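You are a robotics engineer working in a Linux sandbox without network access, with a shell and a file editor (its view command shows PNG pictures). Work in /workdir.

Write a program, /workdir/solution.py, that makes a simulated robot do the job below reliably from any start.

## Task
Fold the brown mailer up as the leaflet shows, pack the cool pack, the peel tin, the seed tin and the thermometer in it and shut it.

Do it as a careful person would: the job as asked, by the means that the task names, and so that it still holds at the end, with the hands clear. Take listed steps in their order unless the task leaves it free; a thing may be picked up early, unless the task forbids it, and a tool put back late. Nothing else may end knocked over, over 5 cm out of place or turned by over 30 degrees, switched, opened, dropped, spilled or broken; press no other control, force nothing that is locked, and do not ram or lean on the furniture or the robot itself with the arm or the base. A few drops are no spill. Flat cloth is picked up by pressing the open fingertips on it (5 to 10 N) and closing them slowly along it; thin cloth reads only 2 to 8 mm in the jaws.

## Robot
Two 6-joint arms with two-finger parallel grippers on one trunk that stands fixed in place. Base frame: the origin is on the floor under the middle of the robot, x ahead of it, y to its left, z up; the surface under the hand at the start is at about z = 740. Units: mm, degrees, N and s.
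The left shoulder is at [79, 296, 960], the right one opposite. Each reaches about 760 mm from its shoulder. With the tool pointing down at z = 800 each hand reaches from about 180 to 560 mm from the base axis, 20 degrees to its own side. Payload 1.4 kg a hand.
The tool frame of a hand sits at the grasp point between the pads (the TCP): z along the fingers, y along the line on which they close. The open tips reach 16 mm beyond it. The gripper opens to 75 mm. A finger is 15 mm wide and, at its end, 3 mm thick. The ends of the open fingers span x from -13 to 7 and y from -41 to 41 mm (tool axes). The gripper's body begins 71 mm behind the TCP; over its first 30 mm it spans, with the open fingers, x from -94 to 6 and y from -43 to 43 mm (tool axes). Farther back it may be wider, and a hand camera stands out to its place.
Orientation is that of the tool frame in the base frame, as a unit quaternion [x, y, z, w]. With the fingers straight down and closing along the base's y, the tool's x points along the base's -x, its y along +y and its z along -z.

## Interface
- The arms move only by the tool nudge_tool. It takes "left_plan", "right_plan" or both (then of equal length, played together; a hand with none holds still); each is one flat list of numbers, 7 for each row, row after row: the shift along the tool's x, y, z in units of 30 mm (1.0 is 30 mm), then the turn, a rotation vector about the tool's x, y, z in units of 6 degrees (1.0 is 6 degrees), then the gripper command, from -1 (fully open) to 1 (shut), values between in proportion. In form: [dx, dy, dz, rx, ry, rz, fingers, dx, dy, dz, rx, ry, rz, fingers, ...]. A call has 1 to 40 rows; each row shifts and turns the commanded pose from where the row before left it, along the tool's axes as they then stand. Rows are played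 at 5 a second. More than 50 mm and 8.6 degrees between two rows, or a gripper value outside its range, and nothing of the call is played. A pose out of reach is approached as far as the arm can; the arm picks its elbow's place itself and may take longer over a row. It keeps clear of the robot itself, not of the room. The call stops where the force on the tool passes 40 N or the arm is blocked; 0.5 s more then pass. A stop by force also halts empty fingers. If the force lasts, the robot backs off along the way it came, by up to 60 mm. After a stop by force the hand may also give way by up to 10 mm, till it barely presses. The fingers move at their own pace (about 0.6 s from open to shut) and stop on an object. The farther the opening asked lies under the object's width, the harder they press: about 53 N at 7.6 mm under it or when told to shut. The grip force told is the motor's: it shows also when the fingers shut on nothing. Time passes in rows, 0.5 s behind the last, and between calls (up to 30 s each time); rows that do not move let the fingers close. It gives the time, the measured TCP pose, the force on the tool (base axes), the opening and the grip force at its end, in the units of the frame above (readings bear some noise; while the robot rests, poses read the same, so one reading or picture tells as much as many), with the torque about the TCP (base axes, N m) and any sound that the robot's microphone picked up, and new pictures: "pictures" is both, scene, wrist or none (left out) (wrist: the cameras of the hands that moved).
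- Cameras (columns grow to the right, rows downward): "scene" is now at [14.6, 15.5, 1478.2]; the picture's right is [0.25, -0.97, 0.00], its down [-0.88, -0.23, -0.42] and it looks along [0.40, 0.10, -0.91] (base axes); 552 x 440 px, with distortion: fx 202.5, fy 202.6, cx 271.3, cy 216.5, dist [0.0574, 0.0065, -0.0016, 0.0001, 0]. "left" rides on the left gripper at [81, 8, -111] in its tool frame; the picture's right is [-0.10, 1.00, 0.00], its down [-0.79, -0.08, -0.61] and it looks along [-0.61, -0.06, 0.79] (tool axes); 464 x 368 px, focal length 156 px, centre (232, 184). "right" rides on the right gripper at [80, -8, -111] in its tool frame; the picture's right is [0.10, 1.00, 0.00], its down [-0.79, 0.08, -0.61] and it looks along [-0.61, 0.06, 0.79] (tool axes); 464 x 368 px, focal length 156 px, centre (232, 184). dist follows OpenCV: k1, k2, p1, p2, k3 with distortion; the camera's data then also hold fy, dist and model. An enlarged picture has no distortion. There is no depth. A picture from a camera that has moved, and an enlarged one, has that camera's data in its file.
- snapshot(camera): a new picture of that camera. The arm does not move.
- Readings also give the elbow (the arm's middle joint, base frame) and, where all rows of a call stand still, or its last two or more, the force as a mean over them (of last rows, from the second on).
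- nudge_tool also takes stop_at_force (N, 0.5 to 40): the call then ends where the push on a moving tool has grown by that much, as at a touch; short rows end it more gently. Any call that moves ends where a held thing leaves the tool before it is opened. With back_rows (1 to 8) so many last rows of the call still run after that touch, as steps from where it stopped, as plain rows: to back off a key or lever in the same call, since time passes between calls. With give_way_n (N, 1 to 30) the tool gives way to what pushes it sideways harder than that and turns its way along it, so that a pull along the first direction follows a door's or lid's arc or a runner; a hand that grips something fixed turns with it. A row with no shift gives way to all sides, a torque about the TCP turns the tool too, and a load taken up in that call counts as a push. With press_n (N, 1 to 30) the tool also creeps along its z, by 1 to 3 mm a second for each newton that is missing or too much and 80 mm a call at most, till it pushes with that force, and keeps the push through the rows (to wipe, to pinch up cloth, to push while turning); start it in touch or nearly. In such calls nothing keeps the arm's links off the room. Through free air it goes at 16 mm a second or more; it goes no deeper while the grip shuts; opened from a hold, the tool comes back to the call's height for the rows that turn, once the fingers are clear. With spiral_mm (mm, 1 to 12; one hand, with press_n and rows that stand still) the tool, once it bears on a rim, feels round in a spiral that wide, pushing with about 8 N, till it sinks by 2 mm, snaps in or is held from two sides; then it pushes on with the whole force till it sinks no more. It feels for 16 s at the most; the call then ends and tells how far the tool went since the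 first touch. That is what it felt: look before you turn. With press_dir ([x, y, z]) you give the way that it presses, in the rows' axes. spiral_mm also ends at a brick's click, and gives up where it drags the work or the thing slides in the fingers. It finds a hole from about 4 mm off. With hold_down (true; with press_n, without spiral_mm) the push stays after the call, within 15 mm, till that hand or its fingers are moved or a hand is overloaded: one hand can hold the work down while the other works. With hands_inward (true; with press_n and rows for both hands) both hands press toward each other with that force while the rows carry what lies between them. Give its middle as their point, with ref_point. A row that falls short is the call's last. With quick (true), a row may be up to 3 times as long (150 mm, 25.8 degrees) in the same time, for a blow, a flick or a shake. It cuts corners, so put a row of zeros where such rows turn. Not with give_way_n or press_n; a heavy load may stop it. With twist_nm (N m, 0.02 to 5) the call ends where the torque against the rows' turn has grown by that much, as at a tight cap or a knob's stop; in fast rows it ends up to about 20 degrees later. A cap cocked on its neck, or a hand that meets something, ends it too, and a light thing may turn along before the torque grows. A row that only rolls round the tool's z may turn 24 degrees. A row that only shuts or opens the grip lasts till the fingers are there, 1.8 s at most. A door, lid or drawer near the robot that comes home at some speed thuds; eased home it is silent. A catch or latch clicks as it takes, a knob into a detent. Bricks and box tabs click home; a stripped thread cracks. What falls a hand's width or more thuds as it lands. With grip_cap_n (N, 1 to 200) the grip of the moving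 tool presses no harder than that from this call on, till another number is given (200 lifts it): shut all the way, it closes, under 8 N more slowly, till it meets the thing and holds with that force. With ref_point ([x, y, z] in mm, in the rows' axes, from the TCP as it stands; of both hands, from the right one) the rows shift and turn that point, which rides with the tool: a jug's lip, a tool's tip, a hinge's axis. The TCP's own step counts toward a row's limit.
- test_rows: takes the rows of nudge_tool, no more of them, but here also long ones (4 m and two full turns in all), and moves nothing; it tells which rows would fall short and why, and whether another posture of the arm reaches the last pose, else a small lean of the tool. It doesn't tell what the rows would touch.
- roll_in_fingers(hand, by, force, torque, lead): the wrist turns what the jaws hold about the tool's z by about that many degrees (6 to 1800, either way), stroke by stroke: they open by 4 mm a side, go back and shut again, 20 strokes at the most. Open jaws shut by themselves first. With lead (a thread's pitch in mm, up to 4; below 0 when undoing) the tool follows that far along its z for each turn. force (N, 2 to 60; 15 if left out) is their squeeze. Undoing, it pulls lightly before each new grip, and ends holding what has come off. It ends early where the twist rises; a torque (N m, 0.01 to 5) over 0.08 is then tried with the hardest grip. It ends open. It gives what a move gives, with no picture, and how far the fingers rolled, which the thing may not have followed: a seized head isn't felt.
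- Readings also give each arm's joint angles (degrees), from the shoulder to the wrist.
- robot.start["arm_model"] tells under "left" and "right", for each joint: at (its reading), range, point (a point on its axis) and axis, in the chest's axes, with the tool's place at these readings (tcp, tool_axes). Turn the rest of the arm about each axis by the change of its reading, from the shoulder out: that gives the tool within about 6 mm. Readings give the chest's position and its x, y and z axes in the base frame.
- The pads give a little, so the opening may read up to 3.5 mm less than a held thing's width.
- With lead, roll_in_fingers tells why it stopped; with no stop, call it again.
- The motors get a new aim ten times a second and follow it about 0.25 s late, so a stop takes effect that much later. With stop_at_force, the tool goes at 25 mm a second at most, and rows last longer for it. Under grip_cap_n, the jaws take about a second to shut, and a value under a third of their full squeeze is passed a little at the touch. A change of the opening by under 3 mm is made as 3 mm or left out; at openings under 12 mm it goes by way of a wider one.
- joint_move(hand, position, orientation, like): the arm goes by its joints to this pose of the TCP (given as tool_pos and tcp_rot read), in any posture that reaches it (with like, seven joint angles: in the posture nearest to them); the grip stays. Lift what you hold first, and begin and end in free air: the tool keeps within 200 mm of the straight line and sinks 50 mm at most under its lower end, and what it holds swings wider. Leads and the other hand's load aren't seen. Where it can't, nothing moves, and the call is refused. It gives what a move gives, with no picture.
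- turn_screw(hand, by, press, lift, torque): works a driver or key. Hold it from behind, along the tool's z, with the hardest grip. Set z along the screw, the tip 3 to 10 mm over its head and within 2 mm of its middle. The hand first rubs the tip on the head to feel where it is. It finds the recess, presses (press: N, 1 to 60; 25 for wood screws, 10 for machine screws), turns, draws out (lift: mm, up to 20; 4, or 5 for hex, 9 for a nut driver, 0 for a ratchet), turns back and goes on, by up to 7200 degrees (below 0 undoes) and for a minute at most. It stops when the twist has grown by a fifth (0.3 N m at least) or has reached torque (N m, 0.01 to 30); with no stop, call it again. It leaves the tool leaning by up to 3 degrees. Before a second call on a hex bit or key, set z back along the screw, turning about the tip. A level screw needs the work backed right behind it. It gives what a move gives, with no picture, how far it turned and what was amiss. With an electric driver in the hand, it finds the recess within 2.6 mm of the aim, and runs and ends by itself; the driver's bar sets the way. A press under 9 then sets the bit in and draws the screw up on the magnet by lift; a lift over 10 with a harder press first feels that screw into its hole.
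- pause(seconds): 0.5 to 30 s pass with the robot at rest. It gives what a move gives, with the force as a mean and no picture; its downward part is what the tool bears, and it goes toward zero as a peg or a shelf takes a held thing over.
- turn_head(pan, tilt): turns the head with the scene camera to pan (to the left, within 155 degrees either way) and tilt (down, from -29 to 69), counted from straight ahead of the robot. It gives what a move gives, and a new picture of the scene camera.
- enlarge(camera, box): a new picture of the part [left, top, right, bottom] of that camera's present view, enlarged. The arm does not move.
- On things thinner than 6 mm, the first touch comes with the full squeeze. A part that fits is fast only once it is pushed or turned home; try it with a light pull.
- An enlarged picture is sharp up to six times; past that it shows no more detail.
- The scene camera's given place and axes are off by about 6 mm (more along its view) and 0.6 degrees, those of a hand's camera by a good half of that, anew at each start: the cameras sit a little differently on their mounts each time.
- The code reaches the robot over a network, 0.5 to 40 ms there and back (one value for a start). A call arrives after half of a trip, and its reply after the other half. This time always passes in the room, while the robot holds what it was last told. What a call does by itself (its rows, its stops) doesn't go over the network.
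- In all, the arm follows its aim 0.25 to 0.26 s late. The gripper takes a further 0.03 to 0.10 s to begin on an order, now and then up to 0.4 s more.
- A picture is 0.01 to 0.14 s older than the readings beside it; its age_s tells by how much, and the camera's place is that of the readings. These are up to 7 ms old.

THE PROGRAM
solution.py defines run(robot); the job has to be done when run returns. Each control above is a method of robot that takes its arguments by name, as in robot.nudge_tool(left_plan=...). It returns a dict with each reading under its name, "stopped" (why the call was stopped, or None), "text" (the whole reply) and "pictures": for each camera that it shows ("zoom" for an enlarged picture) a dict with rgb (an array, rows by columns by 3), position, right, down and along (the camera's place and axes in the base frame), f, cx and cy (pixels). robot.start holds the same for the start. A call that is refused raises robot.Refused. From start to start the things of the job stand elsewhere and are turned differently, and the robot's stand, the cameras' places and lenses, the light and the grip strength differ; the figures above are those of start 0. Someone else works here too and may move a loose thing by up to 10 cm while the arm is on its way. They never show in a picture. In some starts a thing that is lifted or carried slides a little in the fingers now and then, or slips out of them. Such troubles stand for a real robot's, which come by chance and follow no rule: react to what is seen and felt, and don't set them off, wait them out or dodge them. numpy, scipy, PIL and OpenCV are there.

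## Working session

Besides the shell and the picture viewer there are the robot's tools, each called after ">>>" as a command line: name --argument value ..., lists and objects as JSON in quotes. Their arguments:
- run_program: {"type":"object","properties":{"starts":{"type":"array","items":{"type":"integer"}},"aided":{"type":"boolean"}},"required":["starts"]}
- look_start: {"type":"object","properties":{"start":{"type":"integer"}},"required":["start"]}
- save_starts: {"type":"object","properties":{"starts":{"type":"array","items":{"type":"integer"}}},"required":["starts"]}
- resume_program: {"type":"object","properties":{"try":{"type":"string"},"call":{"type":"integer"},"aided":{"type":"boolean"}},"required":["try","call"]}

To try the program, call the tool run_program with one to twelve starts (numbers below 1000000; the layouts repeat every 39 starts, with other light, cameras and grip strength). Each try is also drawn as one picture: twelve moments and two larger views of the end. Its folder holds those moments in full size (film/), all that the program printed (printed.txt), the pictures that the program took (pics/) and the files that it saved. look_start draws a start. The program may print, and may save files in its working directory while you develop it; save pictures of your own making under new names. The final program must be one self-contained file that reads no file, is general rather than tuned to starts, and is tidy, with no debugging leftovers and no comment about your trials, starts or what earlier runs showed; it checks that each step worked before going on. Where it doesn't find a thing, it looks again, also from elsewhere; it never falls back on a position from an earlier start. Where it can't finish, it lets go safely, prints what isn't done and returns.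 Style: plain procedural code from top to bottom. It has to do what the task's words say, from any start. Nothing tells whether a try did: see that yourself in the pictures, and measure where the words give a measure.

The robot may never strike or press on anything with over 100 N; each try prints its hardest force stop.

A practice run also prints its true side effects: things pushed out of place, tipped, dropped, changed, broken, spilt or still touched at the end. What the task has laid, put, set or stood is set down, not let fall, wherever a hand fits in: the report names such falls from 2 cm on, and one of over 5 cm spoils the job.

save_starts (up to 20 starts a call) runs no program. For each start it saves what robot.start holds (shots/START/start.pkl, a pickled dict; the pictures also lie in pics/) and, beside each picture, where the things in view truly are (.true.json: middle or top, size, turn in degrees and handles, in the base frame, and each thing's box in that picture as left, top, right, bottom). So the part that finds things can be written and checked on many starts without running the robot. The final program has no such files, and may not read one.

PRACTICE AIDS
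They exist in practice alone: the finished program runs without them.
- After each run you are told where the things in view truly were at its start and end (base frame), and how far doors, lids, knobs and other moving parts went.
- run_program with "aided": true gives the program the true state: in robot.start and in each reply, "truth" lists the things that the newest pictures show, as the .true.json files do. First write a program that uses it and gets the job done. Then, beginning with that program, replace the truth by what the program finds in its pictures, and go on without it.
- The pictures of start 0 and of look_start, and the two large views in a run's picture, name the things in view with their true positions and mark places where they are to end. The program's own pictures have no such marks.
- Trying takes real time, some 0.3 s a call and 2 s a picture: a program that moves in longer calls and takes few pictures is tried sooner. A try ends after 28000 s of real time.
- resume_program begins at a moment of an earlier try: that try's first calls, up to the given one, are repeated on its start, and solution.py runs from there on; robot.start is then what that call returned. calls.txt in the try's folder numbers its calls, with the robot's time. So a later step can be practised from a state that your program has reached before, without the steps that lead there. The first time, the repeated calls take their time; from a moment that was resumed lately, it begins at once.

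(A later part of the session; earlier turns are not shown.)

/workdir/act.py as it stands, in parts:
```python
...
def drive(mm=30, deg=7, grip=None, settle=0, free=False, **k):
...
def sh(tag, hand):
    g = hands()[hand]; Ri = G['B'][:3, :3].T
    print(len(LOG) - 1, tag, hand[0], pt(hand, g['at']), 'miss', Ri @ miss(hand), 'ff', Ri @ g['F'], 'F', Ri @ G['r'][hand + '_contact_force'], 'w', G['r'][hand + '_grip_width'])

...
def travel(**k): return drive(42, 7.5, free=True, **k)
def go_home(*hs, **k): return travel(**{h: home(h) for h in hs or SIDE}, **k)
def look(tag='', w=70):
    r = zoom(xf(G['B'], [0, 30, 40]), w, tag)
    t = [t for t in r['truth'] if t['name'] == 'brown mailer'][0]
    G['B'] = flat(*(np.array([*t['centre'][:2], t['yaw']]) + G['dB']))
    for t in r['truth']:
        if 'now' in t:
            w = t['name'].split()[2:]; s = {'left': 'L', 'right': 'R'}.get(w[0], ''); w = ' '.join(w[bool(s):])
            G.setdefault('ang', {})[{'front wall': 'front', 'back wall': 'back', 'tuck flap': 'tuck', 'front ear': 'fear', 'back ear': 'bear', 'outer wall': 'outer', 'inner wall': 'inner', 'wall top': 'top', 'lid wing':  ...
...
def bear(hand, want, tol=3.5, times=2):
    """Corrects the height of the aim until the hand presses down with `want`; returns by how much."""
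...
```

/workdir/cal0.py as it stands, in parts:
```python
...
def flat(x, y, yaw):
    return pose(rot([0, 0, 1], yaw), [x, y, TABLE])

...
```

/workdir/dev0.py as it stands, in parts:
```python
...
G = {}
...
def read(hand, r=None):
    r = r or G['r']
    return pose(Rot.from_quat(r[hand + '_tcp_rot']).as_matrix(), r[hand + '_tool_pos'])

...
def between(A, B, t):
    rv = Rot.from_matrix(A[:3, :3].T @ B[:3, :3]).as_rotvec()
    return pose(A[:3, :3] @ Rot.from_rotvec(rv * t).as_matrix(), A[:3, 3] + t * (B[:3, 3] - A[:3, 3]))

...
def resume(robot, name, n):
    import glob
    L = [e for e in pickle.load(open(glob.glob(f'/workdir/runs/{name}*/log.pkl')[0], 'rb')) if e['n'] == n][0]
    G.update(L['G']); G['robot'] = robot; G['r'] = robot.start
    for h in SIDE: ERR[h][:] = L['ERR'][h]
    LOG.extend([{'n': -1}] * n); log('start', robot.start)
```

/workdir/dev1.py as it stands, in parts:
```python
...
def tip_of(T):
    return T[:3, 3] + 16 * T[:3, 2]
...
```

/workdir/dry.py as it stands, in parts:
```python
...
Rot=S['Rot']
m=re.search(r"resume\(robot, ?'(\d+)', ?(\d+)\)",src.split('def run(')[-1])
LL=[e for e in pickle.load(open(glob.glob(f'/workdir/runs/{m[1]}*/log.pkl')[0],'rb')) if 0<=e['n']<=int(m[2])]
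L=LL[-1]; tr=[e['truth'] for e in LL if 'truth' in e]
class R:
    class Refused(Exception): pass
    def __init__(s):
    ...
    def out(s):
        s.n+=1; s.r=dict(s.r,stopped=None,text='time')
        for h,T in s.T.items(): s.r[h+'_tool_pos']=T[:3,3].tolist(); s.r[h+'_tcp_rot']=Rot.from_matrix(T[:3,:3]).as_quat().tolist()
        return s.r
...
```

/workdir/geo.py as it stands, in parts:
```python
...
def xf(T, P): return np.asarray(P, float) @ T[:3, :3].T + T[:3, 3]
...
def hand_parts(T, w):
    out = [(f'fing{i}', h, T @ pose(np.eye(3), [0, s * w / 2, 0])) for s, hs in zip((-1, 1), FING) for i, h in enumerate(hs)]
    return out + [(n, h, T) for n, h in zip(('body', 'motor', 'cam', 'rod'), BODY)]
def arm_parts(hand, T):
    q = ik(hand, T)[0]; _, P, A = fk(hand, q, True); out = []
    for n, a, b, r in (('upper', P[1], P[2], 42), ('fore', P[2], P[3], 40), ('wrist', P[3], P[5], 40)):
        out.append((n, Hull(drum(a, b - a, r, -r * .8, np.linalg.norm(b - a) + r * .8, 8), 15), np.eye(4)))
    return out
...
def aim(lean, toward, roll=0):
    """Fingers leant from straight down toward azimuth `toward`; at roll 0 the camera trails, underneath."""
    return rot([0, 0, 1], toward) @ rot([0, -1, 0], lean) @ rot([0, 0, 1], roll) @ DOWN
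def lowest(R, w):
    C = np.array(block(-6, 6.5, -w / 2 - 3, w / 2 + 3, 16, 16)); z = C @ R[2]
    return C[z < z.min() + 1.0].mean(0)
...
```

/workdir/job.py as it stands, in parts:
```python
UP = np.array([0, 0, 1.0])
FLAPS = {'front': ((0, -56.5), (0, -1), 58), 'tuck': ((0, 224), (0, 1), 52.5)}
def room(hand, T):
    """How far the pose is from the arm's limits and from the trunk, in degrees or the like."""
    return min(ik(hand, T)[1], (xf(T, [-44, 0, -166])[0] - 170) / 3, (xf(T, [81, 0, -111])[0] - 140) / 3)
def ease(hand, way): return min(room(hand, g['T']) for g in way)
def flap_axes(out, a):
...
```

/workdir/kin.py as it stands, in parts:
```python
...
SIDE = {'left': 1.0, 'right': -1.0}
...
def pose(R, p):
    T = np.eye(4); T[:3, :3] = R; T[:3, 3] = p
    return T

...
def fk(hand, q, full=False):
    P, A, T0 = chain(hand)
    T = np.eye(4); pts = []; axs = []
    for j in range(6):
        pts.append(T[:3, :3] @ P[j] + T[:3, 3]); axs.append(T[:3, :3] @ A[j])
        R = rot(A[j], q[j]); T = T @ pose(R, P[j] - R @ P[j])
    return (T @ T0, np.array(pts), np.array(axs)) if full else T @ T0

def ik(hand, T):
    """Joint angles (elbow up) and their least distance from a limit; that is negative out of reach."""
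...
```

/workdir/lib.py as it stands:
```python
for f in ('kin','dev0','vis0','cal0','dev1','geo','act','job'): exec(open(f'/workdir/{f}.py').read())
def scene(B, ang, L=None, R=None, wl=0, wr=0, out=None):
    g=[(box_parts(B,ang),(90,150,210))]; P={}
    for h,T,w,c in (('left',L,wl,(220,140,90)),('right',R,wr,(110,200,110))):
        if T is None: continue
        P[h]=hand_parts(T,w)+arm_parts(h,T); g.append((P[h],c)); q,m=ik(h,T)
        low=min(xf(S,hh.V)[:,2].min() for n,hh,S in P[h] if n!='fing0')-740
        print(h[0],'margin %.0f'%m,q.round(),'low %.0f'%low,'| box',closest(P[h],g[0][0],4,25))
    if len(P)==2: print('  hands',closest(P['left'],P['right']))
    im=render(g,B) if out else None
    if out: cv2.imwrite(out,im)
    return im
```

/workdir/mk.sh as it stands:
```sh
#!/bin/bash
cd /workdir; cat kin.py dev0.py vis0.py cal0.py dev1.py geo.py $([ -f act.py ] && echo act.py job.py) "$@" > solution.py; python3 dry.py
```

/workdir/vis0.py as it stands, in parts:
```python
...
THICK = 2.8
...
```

```bash
cd /workdir && cat > e8.py <<'EOF'
def probe(hand, Ts):
    A = G['cmd'][hand]; rows = []
    for B in Ts:
        D = np.linalg.inv(A) @ B; A = B
        rows += list(D[:3, 3] / 30) + list(np.degrees(Rot.from_matrix(D[:3, :3]).as_rotvec()) / 6) + [G['grip'][hand]]
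    return G['robot'].test_rows(**{hand + '_plan': [float(x) for x in rows]})
def run(robot):
    resume(robot,'027',23)
    for lean,tw,roll,y in ((60,0,90,0),(60,0,-90,0),(60,30,90,0),(60,0,90,-120),(40,0,0,0),(0,50,0,0),(0,0,0,0)):
        R=aim(lean,tw,roll)
        xs=np.arange(380,140,-15)
        Ts=[pose(R,np.array([x,y,755])-16*R[:,2]) for x in xs]
        r=probe('right',Ts)
        print(lean,tw,roll,y,r['text'][:420].replace('\n',' | '))
        print('    ',[(int(x),int(ik('right',T)[1]),int(xf(T,[-44,0,-166])[0])) for x,T in zip(xs,Ts)][::3], xf(T:=Ts[0],[-44,0,-166])[1:])
EOF
./mk.sh e8.py 2>&1 | tail -1
```

```text
dry run ok, calls 30
```

>>> resume_program --try "027_start24" --call 23

```text
start 24: the program ran to its end; ended at 51 s after 7 calls; force stops 0; side effects: none; picture: runs/028_start24/film.png
truly, at the start (base frame, mm): brown mailer middle [415.0, -8.0, 741.0], turned -72.0 degrees; cool pack middle [483.0, 480.0, 749.0], turned -146.0 degrees; brown mailer inside top [419.0, -6.0, 743.0], turned -72.0 degrees; peel tin middle [507.0, 230.0, 749.0], turned -20.0 degrees; seed tin middle [605.0, -152.0, 749.0], turned -138.0 degrees; thermometer middle [508.0, -346.0, 748.0], turned -20.0 degrees; brown mailer right front ear middle [372.0, -143.0, 741.0], turned to -0.0 degrees (shut 90.0, open 0.0); brown mailer left inner wall middle [357.0, 170.0, 741.0], turned to 0.0 degrees (shut 90.0, open 0.0); brown mailer right inner wall middle [474.0, -185.0, 741.0], turned to 0.0 degrees (shut 90.0, open 0.0); brown mailer right wall top middle [464.0, -155.0, 741.0], turned to 0.0 degrees (shut 90.0, open 0.0); brown mailer left wall top middle [367.0, 139.0, 741.0], turned to 0.0 degrees (shut 90.0, open 0.0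); brown mailer right outer wall middle [454.0, -124.0, 741.0], turned to -0.0 degrees (shut 90.0, open 0.0)
truly, at the end (base frame, mm): brown mailer middle [415.0, -8.0, 741.0], turned -72.0 degrees; cool pack middle [483.0, 480.0, 749.0], turned -146.0 degrees; brown mailer inside top [419.0, -6.0, 743.0], turned -72.0 degrees; peel tin middle [507.0, 230.0, 749.0], turned -20.0 degrees; seed tin middle [605.0, -152.0, 749.0], turned -138.0 degrees; thermometer middle [508.0, -346.0, 748.0], turned -20.0 degrees; brown mailer left inner wall middle [357.0, 170.0, 741.0], turned to 0.0 degrees (shut 90.0, open 0.0); brown mailer right front ear middle [372.0, -143.0, 741.0], turned to -0.0 degrees (shut 90.0, open 0.0); brown mailer left wall top middle [367.0, 139.0, 741.0], turned to 0.0 degrees (shut 90.0, open 0.0); brown mailer right inner wall middle [474.0, -185.0, 741.0], turned to 0.0 degrees (shut 90.0, open 0.0); brown mailer left outer wall middle [377.0, 109.0, 741.0], turned to -0.0 degrees (shut 90.0, open 0.0); brown mailer right wall top middle [464.0, -155.0, 741.0], turned to 0.0 degrees (shut 90.0, open 0.0); brown mailer left front ear middle [299.0, 75.0, 741.0], turned to -0.0 degrees (shut 90.0, open 0.0); brown mailer right outer wall middle [454.0, -124.0, 741.0], turned to -0.0 degrees (shut 90.0, open 0.0); brown mailer left back ear middle [459.0, 128.0, 741.0], turned to 0.0 degrees (shut 90.0, open 0.0); brown mailer front wall middle [335.0, -34.0, 741.0], turned to 0.0 degrees (shut 90.0, open 0.0)
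truly, parts that move: brown mailer right front ear turns from 90 (shut) to 0 (open) degrees: -0 at the start, -0 to -0 on the way, -0 at the end; brown mailer left inner wall turns from 90 (shut) to 0 (open) degrees: 0 at the start, 0 to 0 on the way, 0 at the end; brown mailer right inner wall turns from 90 (shut) to 0 (open) degrees: 0 at the start, 0 to 0 on the way, 0 at the end; brown mailer right wall top turns from 90 (shut) to 0 (open) degrees: 0 at the start, 0 to 0 on the way, 0 at the end; brown mailer left wall top turns from 90 (shut) to 0 (open) degrees: 0 at the start, 0 to 0 on the way, 0 at the end; brown mailer right outer wall turns from 90 (shut) to 0 (open) degrees: -0 at the start, -0 to -0 on the way, -0 at the end; brown mailer left outer wall turns from 90 (shut) to 0 (open) degrees: -0 at the start, -0 to -0 on the way, -0 at the end; brown mailer left back ear turns from 90 (shut) to 0 (open) degrees: 0 at the start, 0 to 0 on the way, 0 at the end
60 0 90 0 right hand would fall short: row 3, 4, 5, 6, 7, 8, 9, 10, 11, 12, 13, 14, 15, 16 (row 3: the arm would meet the robot's body; short by 6.0 mm and 0.0 degrees; no clear posture reaches the last pose from here)
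     [(380, 36, 222), (335, 32, 177), (290, 30, 132), (245, 28, 87), (200, 28, 42), (155, 29, -2)] [ 44. 846.]
60 0 -90 0 right hand would fall short: row 1, 2, 3, 4, 5, 6, 7, 8, 9, 10, 11, 12, 13, 14, 15, 16 (row 1: joint 6 at its end (1 is at the shoulder); short by 19.0 mm and 7.0 degrees; no clear posture reaches the last pose from here)
     [(380, -10, 222), (335, -19, 177), (290, -32, 132), (245, -50, 87), (200, -54, 42), (155, -35, -2)] [-44. 846.]
60 30 90 0 right hand would fall short: row 1, 2, 3, 4, 5, 6, 7, 8, 9, 10, 11, 12, 13, 14, 15, 16 (row 1: the arm would meet the robot's body; short by 13.0 mm and 4.0 degrees; no clear posture reaches the last pose from here)
     [(380, 23, 221), (335, 22, 176), (290, 23, 131), (245, 26, 86), (200, 27, 41), (155, 31, -3)] [-40.7 846. ]
60 0 90 -120 right hand would fall short: row 2, 3, 4, 5, 6, 7, 8, 9, 10, 11, 12, 13, 14, 15, 16 (row 2: the arm would meet the robot's body; short by 10.0 mm and 0.0 degrees; no clear posture reaches the last pose from here)
     [(380, 29, 222), (335, 25, 177), (290, 23, 132), (245, 25, 87), (200, 28, 42), (155, 31, -2)] [-76. 846.]
40 0 0 0 right hand would fall short: row 5, 6, 7, 8, 9, 10, 11, 12, 13, 14, 15, 16 (row 5: the arm would meet the robot's body; short by 11.0 mm and 0.0 degrees; no clear posture reaches the last pose from here)
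     [(380, 57, 296), (335, 54, 251), (290, 49, 206), (245, 46, 161), (200, 41, 116), (155, 30, 71)] [  0.  922.7]
0 50 0 0 right hand would fall short: row 13, 14, 15, 16 (row 13: the arm would meet the robot's body; short by 17.0 mm and 0.0 degrees; no clear posture reaches the last pose from here)
     [(380, 25, 408), (335, 38, 363), (290, 43, 318), (245, 47, 273), (200, 51, 228), (155, 53, 183)] [ 33.7 937. ]
0 0 0 0 right hand would fall short: row 16 (row 16: the arm would meet the robot's body; short by 16.0 mm and 0.0 degrees; no clear posture reaches the last pose from here)
     [(380, 30, 424), (335, 41, 379), (290, 46, 334), (245, 50, 289), (200, 53, 244), (155, 52, 199)] [  0. 937.]
```

```bash
cd /workdir && python3 - <<'EOF'
s=open('e8.py').read()
s=s[:s.index('def run')]+'''def run(robot):
    resume(robot,'027',23); rng=np.random.default_rng(0); out=[]
    import re
    while len(out)<140:
        lean,tw,roll,y,z=rng.uniform(0,68),rng.uniform(-60,130),rng.uniform(-110,110),rng.uniform(-330,120),rng.choice([750,790,850])
        R=aim(lean,tw,roll); xs=np.arange(470,100,-10)
        Ts=[pose(R,np.array([x,y,z])-16*R[:,2]) for x in xs]
        ok=[ik('right',T)[1]>4 for T in Ts]
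        if sum(ok)<15: continue
        i=ok.index(True); j=(ok[i:]+[False]).index(False); Ts=Ts[i:i+j]
        if len(Ts)<10: continue
        t=probe('right',Ts)['text']; m=re.search(r'\\(row (\\d+): ([^;]*);',t)
        out.append((Ts,int(m[1]) if m else None,m[2] if m else '',t))
    pickle.dump(out,open('probe.pkl','wb'))
'''
open('e8.py','w').write(s)
EOF
./mk.sh e8.py 2>&1 | tail -1
```

```text
dry run ok, calls 163
```

>>> resume_program --try "027_start24" --call 23

```text
start 24: the program ran to its end; ended at 60 s after 140 calls; force stops 0; side effects: none; picture: runs/029_start24/film.png
truly, at the start (base frame, mm): brown mailer middle [415.0, -8.0, 741.0], turned -72.0 degrees; cool pack middle [483.0, 480.0, 749.0], turned -146.0 degrees; brown mailer inside top [419.0, -6.0, 743.0], turned -72.0 degrees; peel tin middle [507.0, 230.0, 749.0], turned -20.0 degrees; seed tin middle [605.0, -152.0, 749.0], turned -138.0 degrees; thermometer middle [508.0, -346.0, 748.0], turned -20.0 degrees; brown mailer right front ear middle [372.0, -143.0, 741.0], turned to -0.0 degrees (shut 90.0, open 0.0); brown mailer left inner wall middle [357.0, 170.0, 741.0], turned to 0.0 degrees (shut 90.0, open 0.0); brown mailer right inner wall middle [474.0, -185.0, 741.0], turned to 0.0 degrees (shut 90.0, open 0.0); brown mailer right wall top middle [464.0, -155.0, 741.0], turned to 0.0 degrees (shut 90.0, open 0.0); brown mailer left wall top middle [367.0, 139.0, 741.0], turned to 0.0 degrees (shut 90.0, open 0.0); brown mailer right outer wall middle [454.0, -124.0, 741.0], turned to -0.0 degrees (shut 90.0, open 0.0)
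truly, at the end (base frame, mm): brown mailer middle [415.0, -8.0, 741.0], turned -72.0 degrees; cool pack middle [483.0, 480.0, 749.0], turned -146.0 degrees; brown mailer inside top [419.0, -6.0, 743.0], turned -72.0 degrees; peel tin middle [507.0, 230.0, 749.0], turned -20.0 degrees; seed tin middle [605.0, -152.0, 749.0], turned -138.0 degrees; thermometer middle [508.0, -346.0, 748.0], turned -20.0 degrees; brown mailer left inner wall middle [357.0, 170.0, 741.0], turned to 0.0 degrees (shut 90.0, open 0.0); brown mailer right front ear middle [372.0, -143.0, 741.0], turned to -0.0 degrees (shut 90.0, open 0.0); brown mailer left wall top middle [367.0, 139.0, 741.0], turned to 0.0 degrees (shut 90.0, open 0.0); brown mailer right inner wall middle [474.0, -185.0, 741.0], turned to 0.0 degrees (shut 90.0, open 0.0); brown mailer left outer wall middle [377.0, 109.0, 741.0], turned to -0.0 degrees (shut 90.0, open 0.0); brown mailer right wall top middle [464.0, -155.0, 741.0], turned to 0.0 degrees (shut 90.0, open 0.0); brown mailer left front ear middle [299.0, 75.0, 741.0], turned to -0.0 degrees (shut 90.0, open 0.0); brown mailer right outer wall middle [454.0, -124.0, 741.0], turned to -0.0 degrees (shut 90.0, open 0.0); brown mailer left back ear middle [459.0, 128.0, 741.0], turned to 0.0 degrees (shut 90.0, open 0.0); brown mailer front wall middle [335.0, -34.0, 741.0], turned to 0.0 degrees (shut 90.0, open 0.0)
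truly, parts that move: brown mailer right front ear turns from 90 (shut) to 0 (open) degrees: -0 at the start, -0 to -0 on the way, -0 at the end; brown mailer left inner wall turns from 90 (shut) to 0 (open) degrees: 0 at the start, 0 to 0 on the way, 0 at the end; brown mailer right inner wall turns from 90 (shut) to 0 (open) degrees: 0 at the start, 0 to 0 on the way, 0 at the end; brown mailer right wall top turns from 90 (shut) to 0 (open) degrees: 0 at the start, 0 to 0 on the way, 0 at the end; brown mailer left wall top turns from 90 (shut) to 0 (open) degrees: 0 at the start, 0 to 0 on the way, 0 at the end; brown mailer right outer wall turns from 90 (shut) to 0 (open) degrees: -0 at the start, -0 to -0 on the way, -0 at the end; brown mailer left outer wall turns from 90 (shut) to 0 (open) degrees: -0 at the start, -0 to -0 on the way, -0 at the end; brown mailer left back ear turns from 90 (shut) to 0 (open) degrees: 0 at the start, 0 to 0 on the way, 0 at the end
```

```bash
cd /workdir && cat > t5.py <<'EOF'
exec(open('/workdir/lib.py').read())
D=pickle.load(open('runs/029_start24/probe.pkl','rb'))
from collections import Counter
print(Counter(d[2] for d in D))
rows=[]
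for Ts,i,why,t in D:
    if 'body' in why and i>1:
        T=Ts[i-1]; q=ik('right',T)[0]; _,P,A=fk('right',q,True)
        rows.append((tip_of(T),q,P[2],P[3],P[5],xf(T,[81,0,-111]),t.split('short by')[1][:9]))
for r in sorted(rows,key=lambda r:r[0][1])[::2]: print(*[np.round(x).astype(int) for x in r[:-1]],r[-1])
print([tip_of(d[0][-1]).round().tolist() for d in D if d[1] is None][:30])
EOF
python3 t5.py
```

```text
Counter({"the arm would meet the robot's body": 126, '': 14})
[ 280 -330  790] [  2 -16 168  -2 113  55] [   7 -302 1214] [ 174 -296 1025] [ 211 -294  961] [ 191 -222  846]  4.0 mm a
[ 200 -317  850] [  7 -30 152  57  87 -97] [ -50 -315 1189] [ 186 -283 1108] [ 188 -283 1034] [ 219 -402  973]  9.0 mm a
[ 270 -297  790] [ 18 -16 168   6 123  78] [  11 -316 1214] [ 171 -263 1026] [ 197 -254  957] [ 190 -180  843]  4.0 mm a
[ 250 -292  850] [-44   3 149  36  36 -19] [  83 -322 1224] [ 203 -440 1036] [ 195 -432  962] [ 119 -329  915]  11.0 mm 
[ 310 -277  790] [-29  20 147   6  37 -12] [ 155 -352 1209] [ 256 -408  985] [ 265 -413  911] [ 180 -333  841]  11.0 mm 
[ 250 -274  750] [-16   2 171  -9  78  69] [  89 -309 1224] [ 176 -334  988] [ 196 -340  917] [ 198 -209  876]  4.0 mm a
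[ 220 -261  790] [-22  26 136  51  46 -80] [ 186 -350 1197] [ 310 -399  984] [ 272 -385  921] [ 174 -400  828]  7.0 mm a
[ 200 -256  790] [  -6   10  145   49   59 -106] [ 124 -306 1220] [ 284 -322 1026] [ 255 -319  958] [ 234 -392  844]  6.0 mm a
[ 200 -247  850] [  4  -3 138  53  73 -11] [  65 -300 1224] [ 280 -286 1093] [ 270 -287 1019] [ 141 -303  977]  4.0 mm a
[ 210 -244  850] [ 15 -14 143  47  82 -14] [  18 -312 1216] [ 237 -251 1108] [ 242 -250 1035] [ 136 -302  967]  5.0 mm a
[ 260 -240  850] [ 39 -32 161  20 115  -3] [ -34 -377 1183] [ 143 -233 1076] [ 173 -208 1013] [ 127 -282  907]  4.0 mm a
[ 200 -222  750] [ -5  27 144  36  48 -92] [ 199 -313 1195] [ 298 -322  963] [ 264 -319  897] [ 207 -369  784]  5.0 mm a
[ 210 -219  750] [ 25  10 151  17  82 -22] [ 119 -272 1220] [ 242 -214 1008] [ 245 -213  934] [ 159 -297  869]  4.0 mm a
[ 230 -203  790] [ 20 -14 161  19  93  73] [  20 -315 1217] [ 192 -251 1043] [ 210 -245  972] [ 151 -142  903]  6.0 mm a
[ 220 -190  790] [ 38  -2 149  26  84 -44] [  67 -294 1224] [ 212 -181 1050] [ 219 -176  977] [ 205 -289  903]  11.0 mm 
[ 170 -175  750] [ 36   9 154  16  86  32] [ 109 -265 1221] [ 214 -187 1005] [ 216 -186  931] [  91 -191  877]  11.0 mm 
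[ 210 -168  850] [ 49 -32 156  39 111  99] [ -20 -391 1183] [ 136 -213 1096] [ 150 -197 1025] [110 -99 939]  5.0 mm a
[ 270 -166  790] [ 58   7 152   6 115 -47] [  87 -256 1222] [ 163 -134 1015] [ 174 -118  943] [ 221 -241  911]  6.0 mm a
[ 170 -161  790] [ 31  -4 154  24  80  43] [  61 -299 1223] [ 209 -209 1040] [ 215 -206  967] [  92 -170  919]  13.0 mm 
[ 190 -160  850] [ 35 -11 141  50  90  77] [  35 -317 1219] [ 221 -189 1107] [ 221 -189 1033] [ 130 -104  976]  9.0 mm a
[ 210 -154  790] [ 35  -9 158  10  83  19] [  41 -313 1221] [ 188 -212 1042] [ 209 -197  972] [ 107 -212  883]  7.0 mm a
[ 270 -143  750] [ 48  12 168 -33  94 -57] [ 110 -246 1218] [ 152 -199  974] [ 180 -169  913] [ 240 -264  835]  11.0 mm 
[ 220 -140  750] [  3  32 165 -28  23 -75] [ 219 -292 1185] [ 204 -292  933] [ 218 -292  860] [ 211 -288  724]  10.0 mm 
[ 260 -133  790] [ 56   5 149   9 104 -44] [  83 -265 1223] [ 173 -129 1031] [ 186 -110  961] [ 226 -227  902]  9.0 mm a
[ 180 -117  850] [ 62 -14 144  37 106  49] [  38 -340 1216] [ 146 -139 1107] [ 155 -124 1036] [  60 -140  938]  4.0 mm a
[ 190 -100  790] [ 42  12 137  26  68 -10] [ 115 -250 1218] [ 246 -131 1039] [ 251 -126  965] [ 164 -204  895]  11.0 mm 
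[280 -96 790] [ 48   5 169 -42  88 -53] [  90 -266 1223] [ 145 -205  984] [ 181 -164  934] [ 249 -235  839]  7.0 mm a
[310 -86 750] [ 64  43 115  23 140  12] [ 147 -119 1153] [210  14 948] [210  12 874] [ 180 -110  821]  7.0 mm a
[190 -75 850] [ 52   2 129  39  83  15] [  79 -275 1224] [ 216  -98 1107] [ 224  -88 1034] [ 126 -152  963]  4.0 mm a
[170 -71 850] [ 56   6 125  47  90  51] [  86 -261 1223] [ 210  -74 1107] [ 211  -72 1033] [ 88 -81 976]  6.0 mm a
[300 -64 790] [ 57  14 140  -4 115   9] [ 107 -229 1216] [ 196  -94 1022] [216 -63 958] [ 178 -131  846]  7.0 mm a
[240 -55 790] [ 58  12 136  13  95 -11] [  99 -237 1218] [ 195  -82 1044] [208 -60 975] [ 181 -158  883]  4.0 mm a
[190 -54 850] [ 59   9 121  43  90  19] [  91 -249 1221] [ 206  -54 1110] [ 211  -46 1036] [ 120 -119  966]  5.0 mm a
[230 -35 790] [ 52   8 144   2  68 -61] [  95 -256 1222] [ 199 -125 1032] [ 218 -101  965] [ 272 -164  856]  10.0 mm 
[220 -28 750] [ 60  27 125  17  92   3] [ 128 -180 1196] [ 212  -32 1010] [219 -19 937] [ 161 -114  858]  10.0 mm 
[300 -26 790] [ 61  22 126   8 118  17] [ 119 -196 1205] [ 207  -40 1028] [222 -14 960] [175 -83 852]  10.0 mm 
[210 -17 790] [ 68  27 113  38 109  41] [ 112 -171 1195] [ 188   18 1047] [189  20 973] [100 -42 890]  10.0 mm 
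[150  -2 850] [ 46  11 137  12  45  22] [ 107 -250 1219] [ 232 -120 1044] [ 250 -101  974] [ 124 -128  929]  6.0 mm a
[310   1 790] [ 64  49  81  66 132  96] [ 157 -103 1133] [ 258   99 1020] [248  80 949] [189  83 826]  5.0 mm a
[150   6 850] [ 49   3 151 -12  52  41] [  83 -274 1224] [ 188 -155 1028] [ 218 -121  970] [  92 -115  918]  11.0 mm 
[320   8 750] [ 70  42 122 -10 130 -39] [ 127 -117 1158] [170   3 940] [182  34 874] [240 -84 838]  5.0 mm a
[190  11 790] [ 41  27 141 -12  25 -55] [ 167 -208 1194] [ 250 -136  967] [ 273 -117  899] [ 254 -123  764]  11.0 mm 
[290  15 850] [ 75  19 146 -34 128 -63] [  86 -199 1210] [117 -80 990] [132 -25 942] [ 236 -110  916]  12.0 mm 
[210  20 790] [ 62  14 136   7  99  81] [  99 -225 1216] [ 180  -70 1034] [193 -45 965] [ 97  16 889]  4.0 mm a
[210  25 750] [65 42 97 40 92 10] [ 144 -121 1155] [ 231   64 1006] [230  64 932] [161 -40 877]  11.0 mm 
[200  30 850] [ 73  21 105  47  90 -65] [  93 -189 1206] [ 160   33 1107] [ 162   41 1033] [257 -37 973]  4.0 mm a
[320  31 750] [ 55  39 147 -60 109  73] [ 168 -148 1165] [ 187 -122  915] [221 -73 871] [174  24 786]  11.0 mm 
[220  38 790] [ 68  48  79  60 101  16] [ 139  -99 1137] [ 224  116 1038] [221 107 964] [154  -3 919]  9.0 mm a
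[160  40 850] [ 57  16 121  27  67  48] [ 109 -224 1214] [ 224  -45 1079] [ 236  -27 1008] [104 -33 969]  5.0 mm a
[260  45 850] [ 63  10 155 -51  98   0] [  90 -240 1220] [ 143 -134  997] [173 -74 966] [178 -80 830]  4.0 mm a
[210  50 850] [ 79  29  98  45 121  23] [  89 -156 1191] [ 134   72 1092] [ 136   82 1019] [102 -17 931]  8.0 mm a
[280  56 750] [ 72  39 114   8 111 -64] [ 116 -124 1166] [166  32 974] [174  56 905] [277 -28 875]  9.0 mm a
[170  57 850] [71 35 85 65 99 63] [ 114 -138 1177] [ 192   92 1108] [ 190   86 1034] [ 74  60 966]  8.0 mm a
[260  70 790] [ 48  37 148 -60  44 -87] [ 179 -168 1172] [ 206 -139  923] [247 -94 881] [351 -49 804]  4.0 mm a
[290  74 790] [ 60  38 149 -70  81 -76] [ 150 -141 1168] [ 164 -117  917] [197 -60 884] [319 -70 823]  8.0 mm a
[300  86 750] [ 75  47 105   6 123 -55] [ 116  -95 1140] [161  67 951] [168  94 883] [261  -4 865]  11.0 mm 
[200  88 850] [ 72  44  70  65  90 -15] [ 124 -108 1151] [ 202  127 1107] [ 202  129 1033] [195   5 975]  6.0 mm a
[190  93 850] [ 73  29  93  55 106 109] [ 103 -157 1190] [ 173   72 1110] [ 174   75 1036] [ 92 146 952]  6.0 mm a
[200 100 850] [ 67  20 111  21  75 -32] [ 103 -198 1208] [ 190   10 1093] [ 204   42 1028] [225 -33 916]  6.0 mm a
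[200 103 850] [73 35 84 49 95  0] [ 110 -135 1176] [ 181   97 1109] [ 186  112 1037] [158   5 956]  9.0 mm a
[200 107 790] [ 66  40  91  48  90 104] [ 139 -126 1161] [ 232   78 1046] [232  79 972] [135 156 917]  8.0 mm a
[190 111 850] [ 57  20 140 -40  51  -3] [ 120 -207 1208] [195 -89 998] [229 -35 961] [193 -38 829]  13.0 mm 
[230 120 790] [67 37 96 25 87 -5] [ 130 -134 1170] [ 215   67 1044] [226  92 975] [196   2 877]  4.0 mm a
[[320.0, -85.0, 850.0], [260.0, -20.0, 850.0], [330.0, -304.0, 850.0], [210.0, 28.0, 850.0], [240.0, -9.0, 790.0], [300.0, -297.0, 790.0], [310.0, -215.0, 750.0], [310.0, -243.0, 790.0], [330.0, -151.0, 850.0], [360.0, -252.0, 850.0], [270.0, -278.0, 850.0], [320.0, -230.0, 750.0], [290.0, -241.0, 850.0], [310.0, -216.0, 750.0]]
```

```bash
cd /workdir && cat > t5.py <<'EOF'
exec(open('/workdir/lib.py').read())
D=pickle.load(open('runs/029_start24/probe.pkl','rb'))
rows=[]
for Ts,i,why,t in D:
    if 'body' in why and i>1:
        T=Ts[i-1].copy(); sh_=float(t.split('short by')[1].split()[0]); T[0,3]+=min(sh_,10)
        parts=hand_parts(T,75)+arm_parts('right',T); o={}
        for n,h,S in parts:
            V=xf(S,h.P); n=n[:4]
            if n not in o or V[:,0].min()<o[n][0]: o[n]=V[V[:,0].argmin()]
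        rows.append((tip_of(T),o))
for tp,o in sorted(rows,key=lambda r:r[0][1])[1::3]: print(tp.round().astype(int),' '.join(f"{n} {o[n][0]:.0f},{o[n][1]:.0f},{o[n][2]:.0f}" for n in ('fing','body','moto','cam','wris')))
EOF
python3 t5.py
```

```text
[ 330 -324  750] fing 279,-371,818 body 253,-339,847 moto 209,-270,921 cam 164,-325,810 wris 160,-278,977
[ 274 -297  790] fing 183,-292,826 body 182,-263,867 moto 157,-244,969 cam 163,-170,843 wris 126,-267,1041
[ 220 -289  750] fing 162,-328,818 body 177,-315,864 moto 205,-336,965 cam 132,-232,892 wris 193,-332,1037
[ 254 -274  750] fing 168,-282,796 body 175,-286,846 moto 160,-334,940 cam 173,-198,887 wris 132,-328,1007
[ 270 -260  850] fing 213,-333,880 body 198,-326,927 moto 178,-341,1029 cam 114,-277,931 wris 140,-315,1094
[ 204 -247  850] fing 189,-211,863 body 200,-229,932 moto 233,-274,961 cam 123,-282,971 wris 232,-273,993
[ 224 -241  750] fing 217,-221,785 body 239,-278,824 moto 270,-331,810 cam 164,-345,839 wris 270,-389,835
[ 205 -222  750] fing 163,-274,822 body 184,-275,812 moto 221,-276,863 cam 183,-369,774 wris 220,-325,886
[ 296 -208  750] fing 201,-187,756 body 185,-187,804 moto 137,-139,888 cam 153,-277,827 wris 118,-186,969
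[ 230 -190  790] fing 162,-200,859 body 182,-209,904 moto 196,-184,1009 cam 191,-305,918 wris 180,-191,1078
[ 220 -171  850] fing 191,-264,857 body 189,-279,905 moto 201,-318,1008 cam 100,-263,942 wris 179,-307,1078
[ 276 -166  790] fing 169,-87,810 body 166,-79,860 moto 136,-111,957 cam 197,-232,915 wris 126,-150,1038
[ 200 -160  850] fing 138,-125,916 body 149,-142,962 moto 169,-142,1065 cam 101,-225,981 wris 157,-155,1137
[ 217 -154  790] fing 174,-116,869 body 171,-150,906 moto 179,-212,995 cam 88,-201,901 wris 147,-221,1059
[ 250 -141  790] fing 165,-163,832 body 164,-147,880 moto 149,-161,985 cam 127,-56,885 wris 137,-184,1063
[ 269 -133  790] fing 168,-58,837 body 172,-59,887 moto 153,-105,981 cam 205,-218,912 wris 137,-145,1052
[ 200 -116  850] fing 133,-61,896 body 129,-75,944 moto 123,-68,1048 cam 60,-144,954 wris 123,-91,1133
[287 -96 790] fing 169,-63,844 body 166,-87,888 moto 144,-174,946 cam 225,-235,846 wris 102,-220,983
[215 -77 850] fing 115,-9,908 body 127,-4,956 moto 131,-42,1056 cam 184,-155,989 wris 125,-67,1131
[176 -71 850] fing 163,-8,924 body 165,-32,968 moto 185,-73,1066 cam 76,-62,995 wris 177,-85,1138
[338 -63 790] fing 272,3,820 body 234,-20,844 moto 159,-59,911 cam 163,-44,781 wris 133,-124,983
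[195 -54 850] fing 143,-16,923 body 155,-37,967 moto 182,-49,1067 cam 97,-114,984 wris 170,-67,1138
[190 -29 850] fing 145,39,904 body 143,25,952 moto 151,10,1059 cam 61,-25,971 wris 149,4,1002
[310 -26 790] fing 230,17,826 body 216,-4,869 moto 186,-14,969 cam 153,-77,853 wris 172,-59,1045
[240 -13 750] fing 221,8,780 body 233,-45,828 moto 269,-96,828 cam 160,-116,824 wris 237,-163,955
[315   1 790] fing 241,-17,851 body 230,24,878 moto 208,89,958 cam 162,78,833 wris 210,65,925
[177   7 850] fing 140,-36,929 body 123,-2,962 moto 101,70,1043 cam 29,17,945 wris 102,51,998
[200  11 790] fing 164,-5,801 body 190,-28,909 moto 225,-82,873 cam 237,-115,774 wris 215,-145,986
[280  15 790] fing 220,-8,863 body 222,-57,873 moto 231,-147,927 cam 155,-106,821 wris 174,-177,947
[220  25 750] fing 161,58,820 body 178,46,866 moto 209,56,965 cam 143,-40,895 wris 202,54,900
[335  30 790] fing 245,51,760 body 217,70,798 moto 153,133,851 cam 170,-2,845 wris 155,132,826
[229  38 790] fing 163,84,846 body 175,80,894 moto 194,106,994 cam 133,0,934 wris 189,95,935
[227  42 790] fing 160,130,865 body 182,130,911 moto 193,68,1007 cam 204,-32,932 wris 184,63,1079
[218  50 850] fing 132,83,882 body 124,69,929 moto 99,75,1031 cam 77,-17,933 wris 102,55,1121
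[207  56 850] fing 133,63,913 body 146,47,959 moto 157,65,1065 cam 129,-48,969 wris 147,33,1135
[264  70 790] fing 164,-18,806 body 172,-9,825 moto 210,-40,854 cam 331,-44,787 wris 161,-133,937
[387  81 750] fing 267,134,777 body 246,106,813 moto 192,19,844 cam 285,-45,758 wris 157,-44,893
[206  88 850] fing 140,84,922 body 163,82,967 moto 176,123,1067 cam 178,-10,994 wris 169,117,1139
[229  95 850] fing 149,148,866 body 127,136,910 moto 83,144,1004 cam 61,65,895 wris 90,128,1108
[209 103 850] fing 134,105,913 body 149,90,959 moto 158,109,1065 cam 139,-6,970 wris 150,80,1135
[190 109 750] fing 163,47,821 body 170,68,866 moto 198,85,966 cam 89,115,895 wris 190,81,1038
[234 120 790] fing 163,107,856 body 181,84,897 moto 195,83,1005 cam 173,-13,889 wris 177,47,1064
```

```bash
cd /workdir
python3 - <<'EOF'
s=open('job.py').read()
i=s.index('def room('); j=s.index('def ease(')
s=s[:i]+'''CORNERS = np.array([(x, y, z) for x, z in ((6, 16), (-92, -56), (-94, -101), (97, -96), (97, -130), (-80, -200), (-8, -200)) for y in (-30, 30)], float)
def room(hand, T):
    """How far the pose is from the arm's limits and from the robot's stand, in degrees or the like."""
    P = xf(T, CORNERS)
    return min(ik(hand, T)[1], np.maximum(P[:, 0] - 160, P[:, 2] - 880).min() / 2)
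'''+s[j:]
s+='''
MIDDLE = np.array([0, 60, THICK])
def placed(A, B, t):
    mid = pose(np.eye(3), MIDDLE)
    return between(A @ mid, B @ mid, t) @ np.linalg.inv(mid)
def upright(hand, p, lean=0, roll=0):
    return aim(lean, np.degrees(np.arctan2(p[1] - 300 * SIDE[hand], p[0] - 60)), roll)
def tip_goal(R, p, F=(0, 0, 0)):
    c = lowest(R, 0)
    return dict(T=pose(R, p - R @ c), F=np.array(F, float), at=c)
def slide(B, spots, press=7, mm=20, ff=.7):
    A = G['B']; dz = {h: 0 for h in spots}
    def g(h, t, z=0, f=0, pull=0):
        p = xf(placed(A, B, t), [*spots[h], THICK]); d = xf(placed(A, B, t + .01), [*spots[h], THICK]) - p
        return tip_goal(upright(h, p), p + UP * (z + dz[h]), f * (pull * d / np.linalg.norm(d) - UP))
    travel(**{h: g(h, 0, 35) for h in spots}, grip=1)
    drive(**{h: [g(h, 0, 7), g(h, 0), g(h, 0, 0, press)] for h in spots}, mm=10)
    for h in spots: dz[h] += bear(h, press + 3); sh('down', h)
    drive(**{h: [g(h, t, 0, press, ff) for t in np.linspace(0, 1, 6)] for h in spots}, mm=mm)
    for h in spots: sh('slid', h)
    drive(**{h: [g(h, 1, 3), g(h, 1, 35)] for h in spots}, mm=15)
'''
open('job.py','w').write(s)
EOF
cat > e6.py <<'EOF'
def run(robot):
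    resume(robot,'027',23)
    slide(flat(350,-30,-30),{'left':(-170,-15),'right':(150,15)});go_home();look();print('want 350,-30,-30')
    slide(flat(330,-60,0),{'left':(0,170),'right':(0,-85)},press=10,mm=30);go_home();look();print('want 330,-60,0')
    slide(flat(360,-40,-30),{'left':(0,170),'right':(0,-85)},press=4,mm=30);go_home();look();print('want 360,-40,-30')
    slide(flat(330,-60,0),{'left':(0,170),'right':(0,-85)},press=7,mm=8);go_home();look();print('want 330,-60,0')
EOF
./mk.sh e6.py 2>&1 | tail -8
```

```text
  File "<string>", line 489, in travel
  File "<string>", line 460, in drive
  File "<string>", line 109, in move
  File "<string>", line 73, in call
  File "/workdir/dry.py", line 24, in nudge_tool
    s.T[h]=s.T[h]@S['pose'](Rot.from_rotvec(np.radians(r[3:6]*6)).as_matrix(),r[:3]*30); s.r[h+'_grip_width']=(1-r[6])*37.5 if k.get('grip_cap_n',200)>100 and not (r[6]==1 and s.r[h+'_grip_width']==55) else 55
                                                                                                                                                                                ~~~^^^^^^^^^^^^^^^^^
KeyError: 'left_grip_width'
```

>>> resume_program --try "027_start24" --call 23 --aided true

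```text
start 24: the program ran to its end; ended at 91 s after 24 calls; force stops 0; side effects: none; picture: runs/030_start24/film.png
truly, at the start (base frame, mm): brown mailer middle [415.0, -8.0, 741.0], turned -72.0 degrees; cool pack middle [483.0, 480.0, 749.0], turned -146.0 degrees; brown mailer inside top [419.0, -6.0, 743.0], turned -72.0 degrees; peel tin middle [507.0, 230.0, 749.0], turned -20.0 degrees; seed tin middle [605.0, -152.0, 749.0], turned -138.0 degrees; thermometer middle [508.0, -346.0, 748.0], turned -20.0 degrees; brown mailer right front ear middle [372.0, -143.0, 741.0], turned to -0.0 degrees (shut 90.0, open 0.0); brown mailer left inner wall middle [357.0, 170.0, 741.0], turned to 0.0 degrees (shut 90.0, open 0.0); brown mailer right inner wall middle [474.0, -185.0, 741.0], turned to 0.0 degrees (shut 90.0, open 0.0); brown mailer right wall top middle [464.0, -155.0, 741.0], turned to 0.0 degrees (shut 90.0, open 0.0); brown mailer left wall top middle [367.0, 139.0, 741.0], turned to 0.0 degrees (shut 90.0, open 0.0); brown mailer right outer wall middle [454.0, -124.0, 741.0], turned to -0.0 degrees (shut 90.0, open 0.0)
truly, at the end (base frame, mm): brown mailer middle [334.0, -55.0, 742.0], turned -7.0 degrees; cool pack middle [483.0, 480.0, 749.0], turned -146.0 degrees; brown mailer inside top [335.0, -51.0, 743.0], turned -7.0 degrees; peel tin middle [488.0, 257.0, 749.0], turned -55.0 degrees; seed tin middle [605.0, -152.0, 749.0], turned -138.0 degrees; thermometer middle [508.0, -346.0, 748.0], turned -20.0 degrees; brown mailer tuck flap middle [366.0, 192.0, 742.0], turned to 0.4 degrees (shut 90.0, open 0.0); brown mailer front wall middle [323.0, -140.0, 741.0], turned to 0.0 degrees (shut 90.0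, open 0.0); brown mailer left lid wing middle [253.0, 127.0, 742.0], turned to 0.3 degrees (shut 90.0, open 0.0); brown mailer left front ear middle [210.0, -124.0, 741.0], turned to -0.0 degrees (shut 90.0, open 0.0); brown mailer right front ear middle [437.0, -153.0, 742.0], turned to 0.4 degrees (shut 90.0, open 0.0); brown mailer lid middle [355.0, 113.0, 741.0], turned to 0.0 degrees (shut 90.0, open 0.0); brown mailer left outer wall middle [213.0, -40.0, 741.0], turned to -0.5 degrees (shut 90.0, open 0.0); brown mailer left back ear middle [231.0, 43.0, 742.0], turned to 0.4 degrees (shut 90.0, open 0.0); brown mailer right lid wing middle [458.0, 101.0, 742.0], turned to 0.6 degrees (shut 90.0, open 0.0); brown mailer right outer wall middle [456.0, -71.0, 742.0], turned to 0.1 degrees (shut 90.0, open 0.0)
truly, parts that move: brown mailer right front ear turns from 90 (shut) to 0 (open) degrees: -0 at the start, -0 to 0.4 on the way, 0.4 at the end; brown mailer left inner wall turns from 90 (shut) to 0 (open) degrees: 0 at the start, 0 to 0.5 on the way, 0.2 at the end; brown mailer right inner wall turns from 90 (shut) to 0 (open) degrees: 0 at the start, 0 to 0 on the way, -0 at the end; brown mailer right wall top turns from 90 (shut) to 0 (open) degrees: 0 at the start, 0 to 0.6 on the way, 0.2 at the end; brown mailer left wall top turns from 90 (shut) to 0 (open) degrees: 0 at the start, -0.4 to 0 on the way, -0.2 at the end; brown mailer right outer wall turns from 90 (shut) to 0 (open) degrees: -0 at the start, -0.1 to 0.1 on the way, 0.1 at the end; brown mailer left outer wall turns from 90 (shut) to 0 (open) degrees: -0 at the start, -0.5 to -0 on the way, -0.5 at the end; brown mailer left back ear turns from 90 (shut) to 0 (open) degrees: 0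 at the start, 0 to 0.4 on the way, 0.4 at the end
25 down l [-170.6  -17.2    2. ] miss [0.6 2.2 0.8] ff [ 0.  0. -7.] F [-0.5 -1.1  9.9] w 0.0
25 down r [149.5  13.6   0.9] miss [0.5 1.4 1.9] ff [ 0.  0. -7.] F [0.  1.5 8.2] w 0.0
   NOTE 26 left hand out of reach, approached as far as the arm can: row 12 (row 12: the arm would meet the robot's body; short by 9.0 mm and 2.0 degrees)
26 slid l [-125.  -180.2    3.1] miss [  7.  -12.7  -0.3] ff [ 2.5 -4.2 -7. ] F [-4.9  2.5  9.6] w 0.0
26 slid r [98.7 38.3  1.7] miss [0.3 5.9 1.1] ff [-4.8  1.1 -7. ] F [ 3.9 -2.4  6.9] w 0.0
 29  box [358.0, -18.0, 742.0] -39.0 0 {'fw': 0.7, 'rwt': 0.6}
want 350,-30,-30
31 down l [ -8.3 182.4   1. ] miss [  8.3 -12.4   1.8] ff [  0.   0. -10.] F [ 5.4  2.2 14.4] w 0.0
31 down r [ -2.1 -85.6   2.5] miss [2.1 0.6 0.3] ff [  0.   0. -10.] F [-1.  -3.2 14.5] w 0.0
32 slid l [-105.8   95.9    2.4] miss [  1.9 -12.1   0.4] ff [ -4.5  -5.3 -10. ] F [ 5.9  4.9 13.4] w 0.0
32 slid r [  63.3 -114.8    3. ] miss [-6.7  0.4 -0.2] ff [  7.    0.1 -10. ] F [-3.8 -4.5  7.1] w 0.0
 35  box [329.0, -51.0, 742.0] -12.0 0 {}
want 330,-60,0
37 down l [ -2.4 181.1   2.3] miss [  2.4 -11.1   0.5] ff [ 0.  0. -4.] F [-4.4  1.4  7.3] w 0.0
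37 down r [ -1.9 -86.    2.7] miss [1.9 1.  0.1] ff [ 0.  0. -4.] F [-1.8 -1.8  9.4] w 0.0
38 slid l [ 76.9 197.2   2.1] miss [  3.2 -15.9   0.7] ff [ 2.8  0.2 -4. ] F [-4.  -0.6  7. ] w 0.0
38 slid r [  2.3 -60.7   3.2] miss [-1.  -0.5 -0.4] ff [ 0.2  2.8 -4. ] F [-2.8 -5.2  5.1] w 0.0
 41  box [350.0, -36.0, 742.0] -22.0 0 {}
want 360,-40,-30
43 down l [ -2.4 183.2   2.1] miss [  2.4 -13.2   0.7] ff [ 0.  0. -7.] F [6.7 0.1 9. ] w 0.0
43 down r [ -1.2 -86.    2.5] miss [1.2 1.  0.3] ff [ 0.  0. -7.] F [ 1.3  0.6 12.3] w 0.0
44 slid l [-65.4 143.7   2.7] miss [ -8.7 -13.5   0.1] ff [-4.1 -2.7 -7. ] F [7.8 1.6 9.8] w 0.0
44 slid r [  23.5 -109.2    2.9] miss [-2.1  3.  -0.1] ff [ 4.2 -2.5 -7. ] F [-2.5  3.3  3.9] w 0.0
 47  box [334.0, -55.0, 742.0] -7.0 0 {'rlw': 0.6}
want 330,-60,0
```

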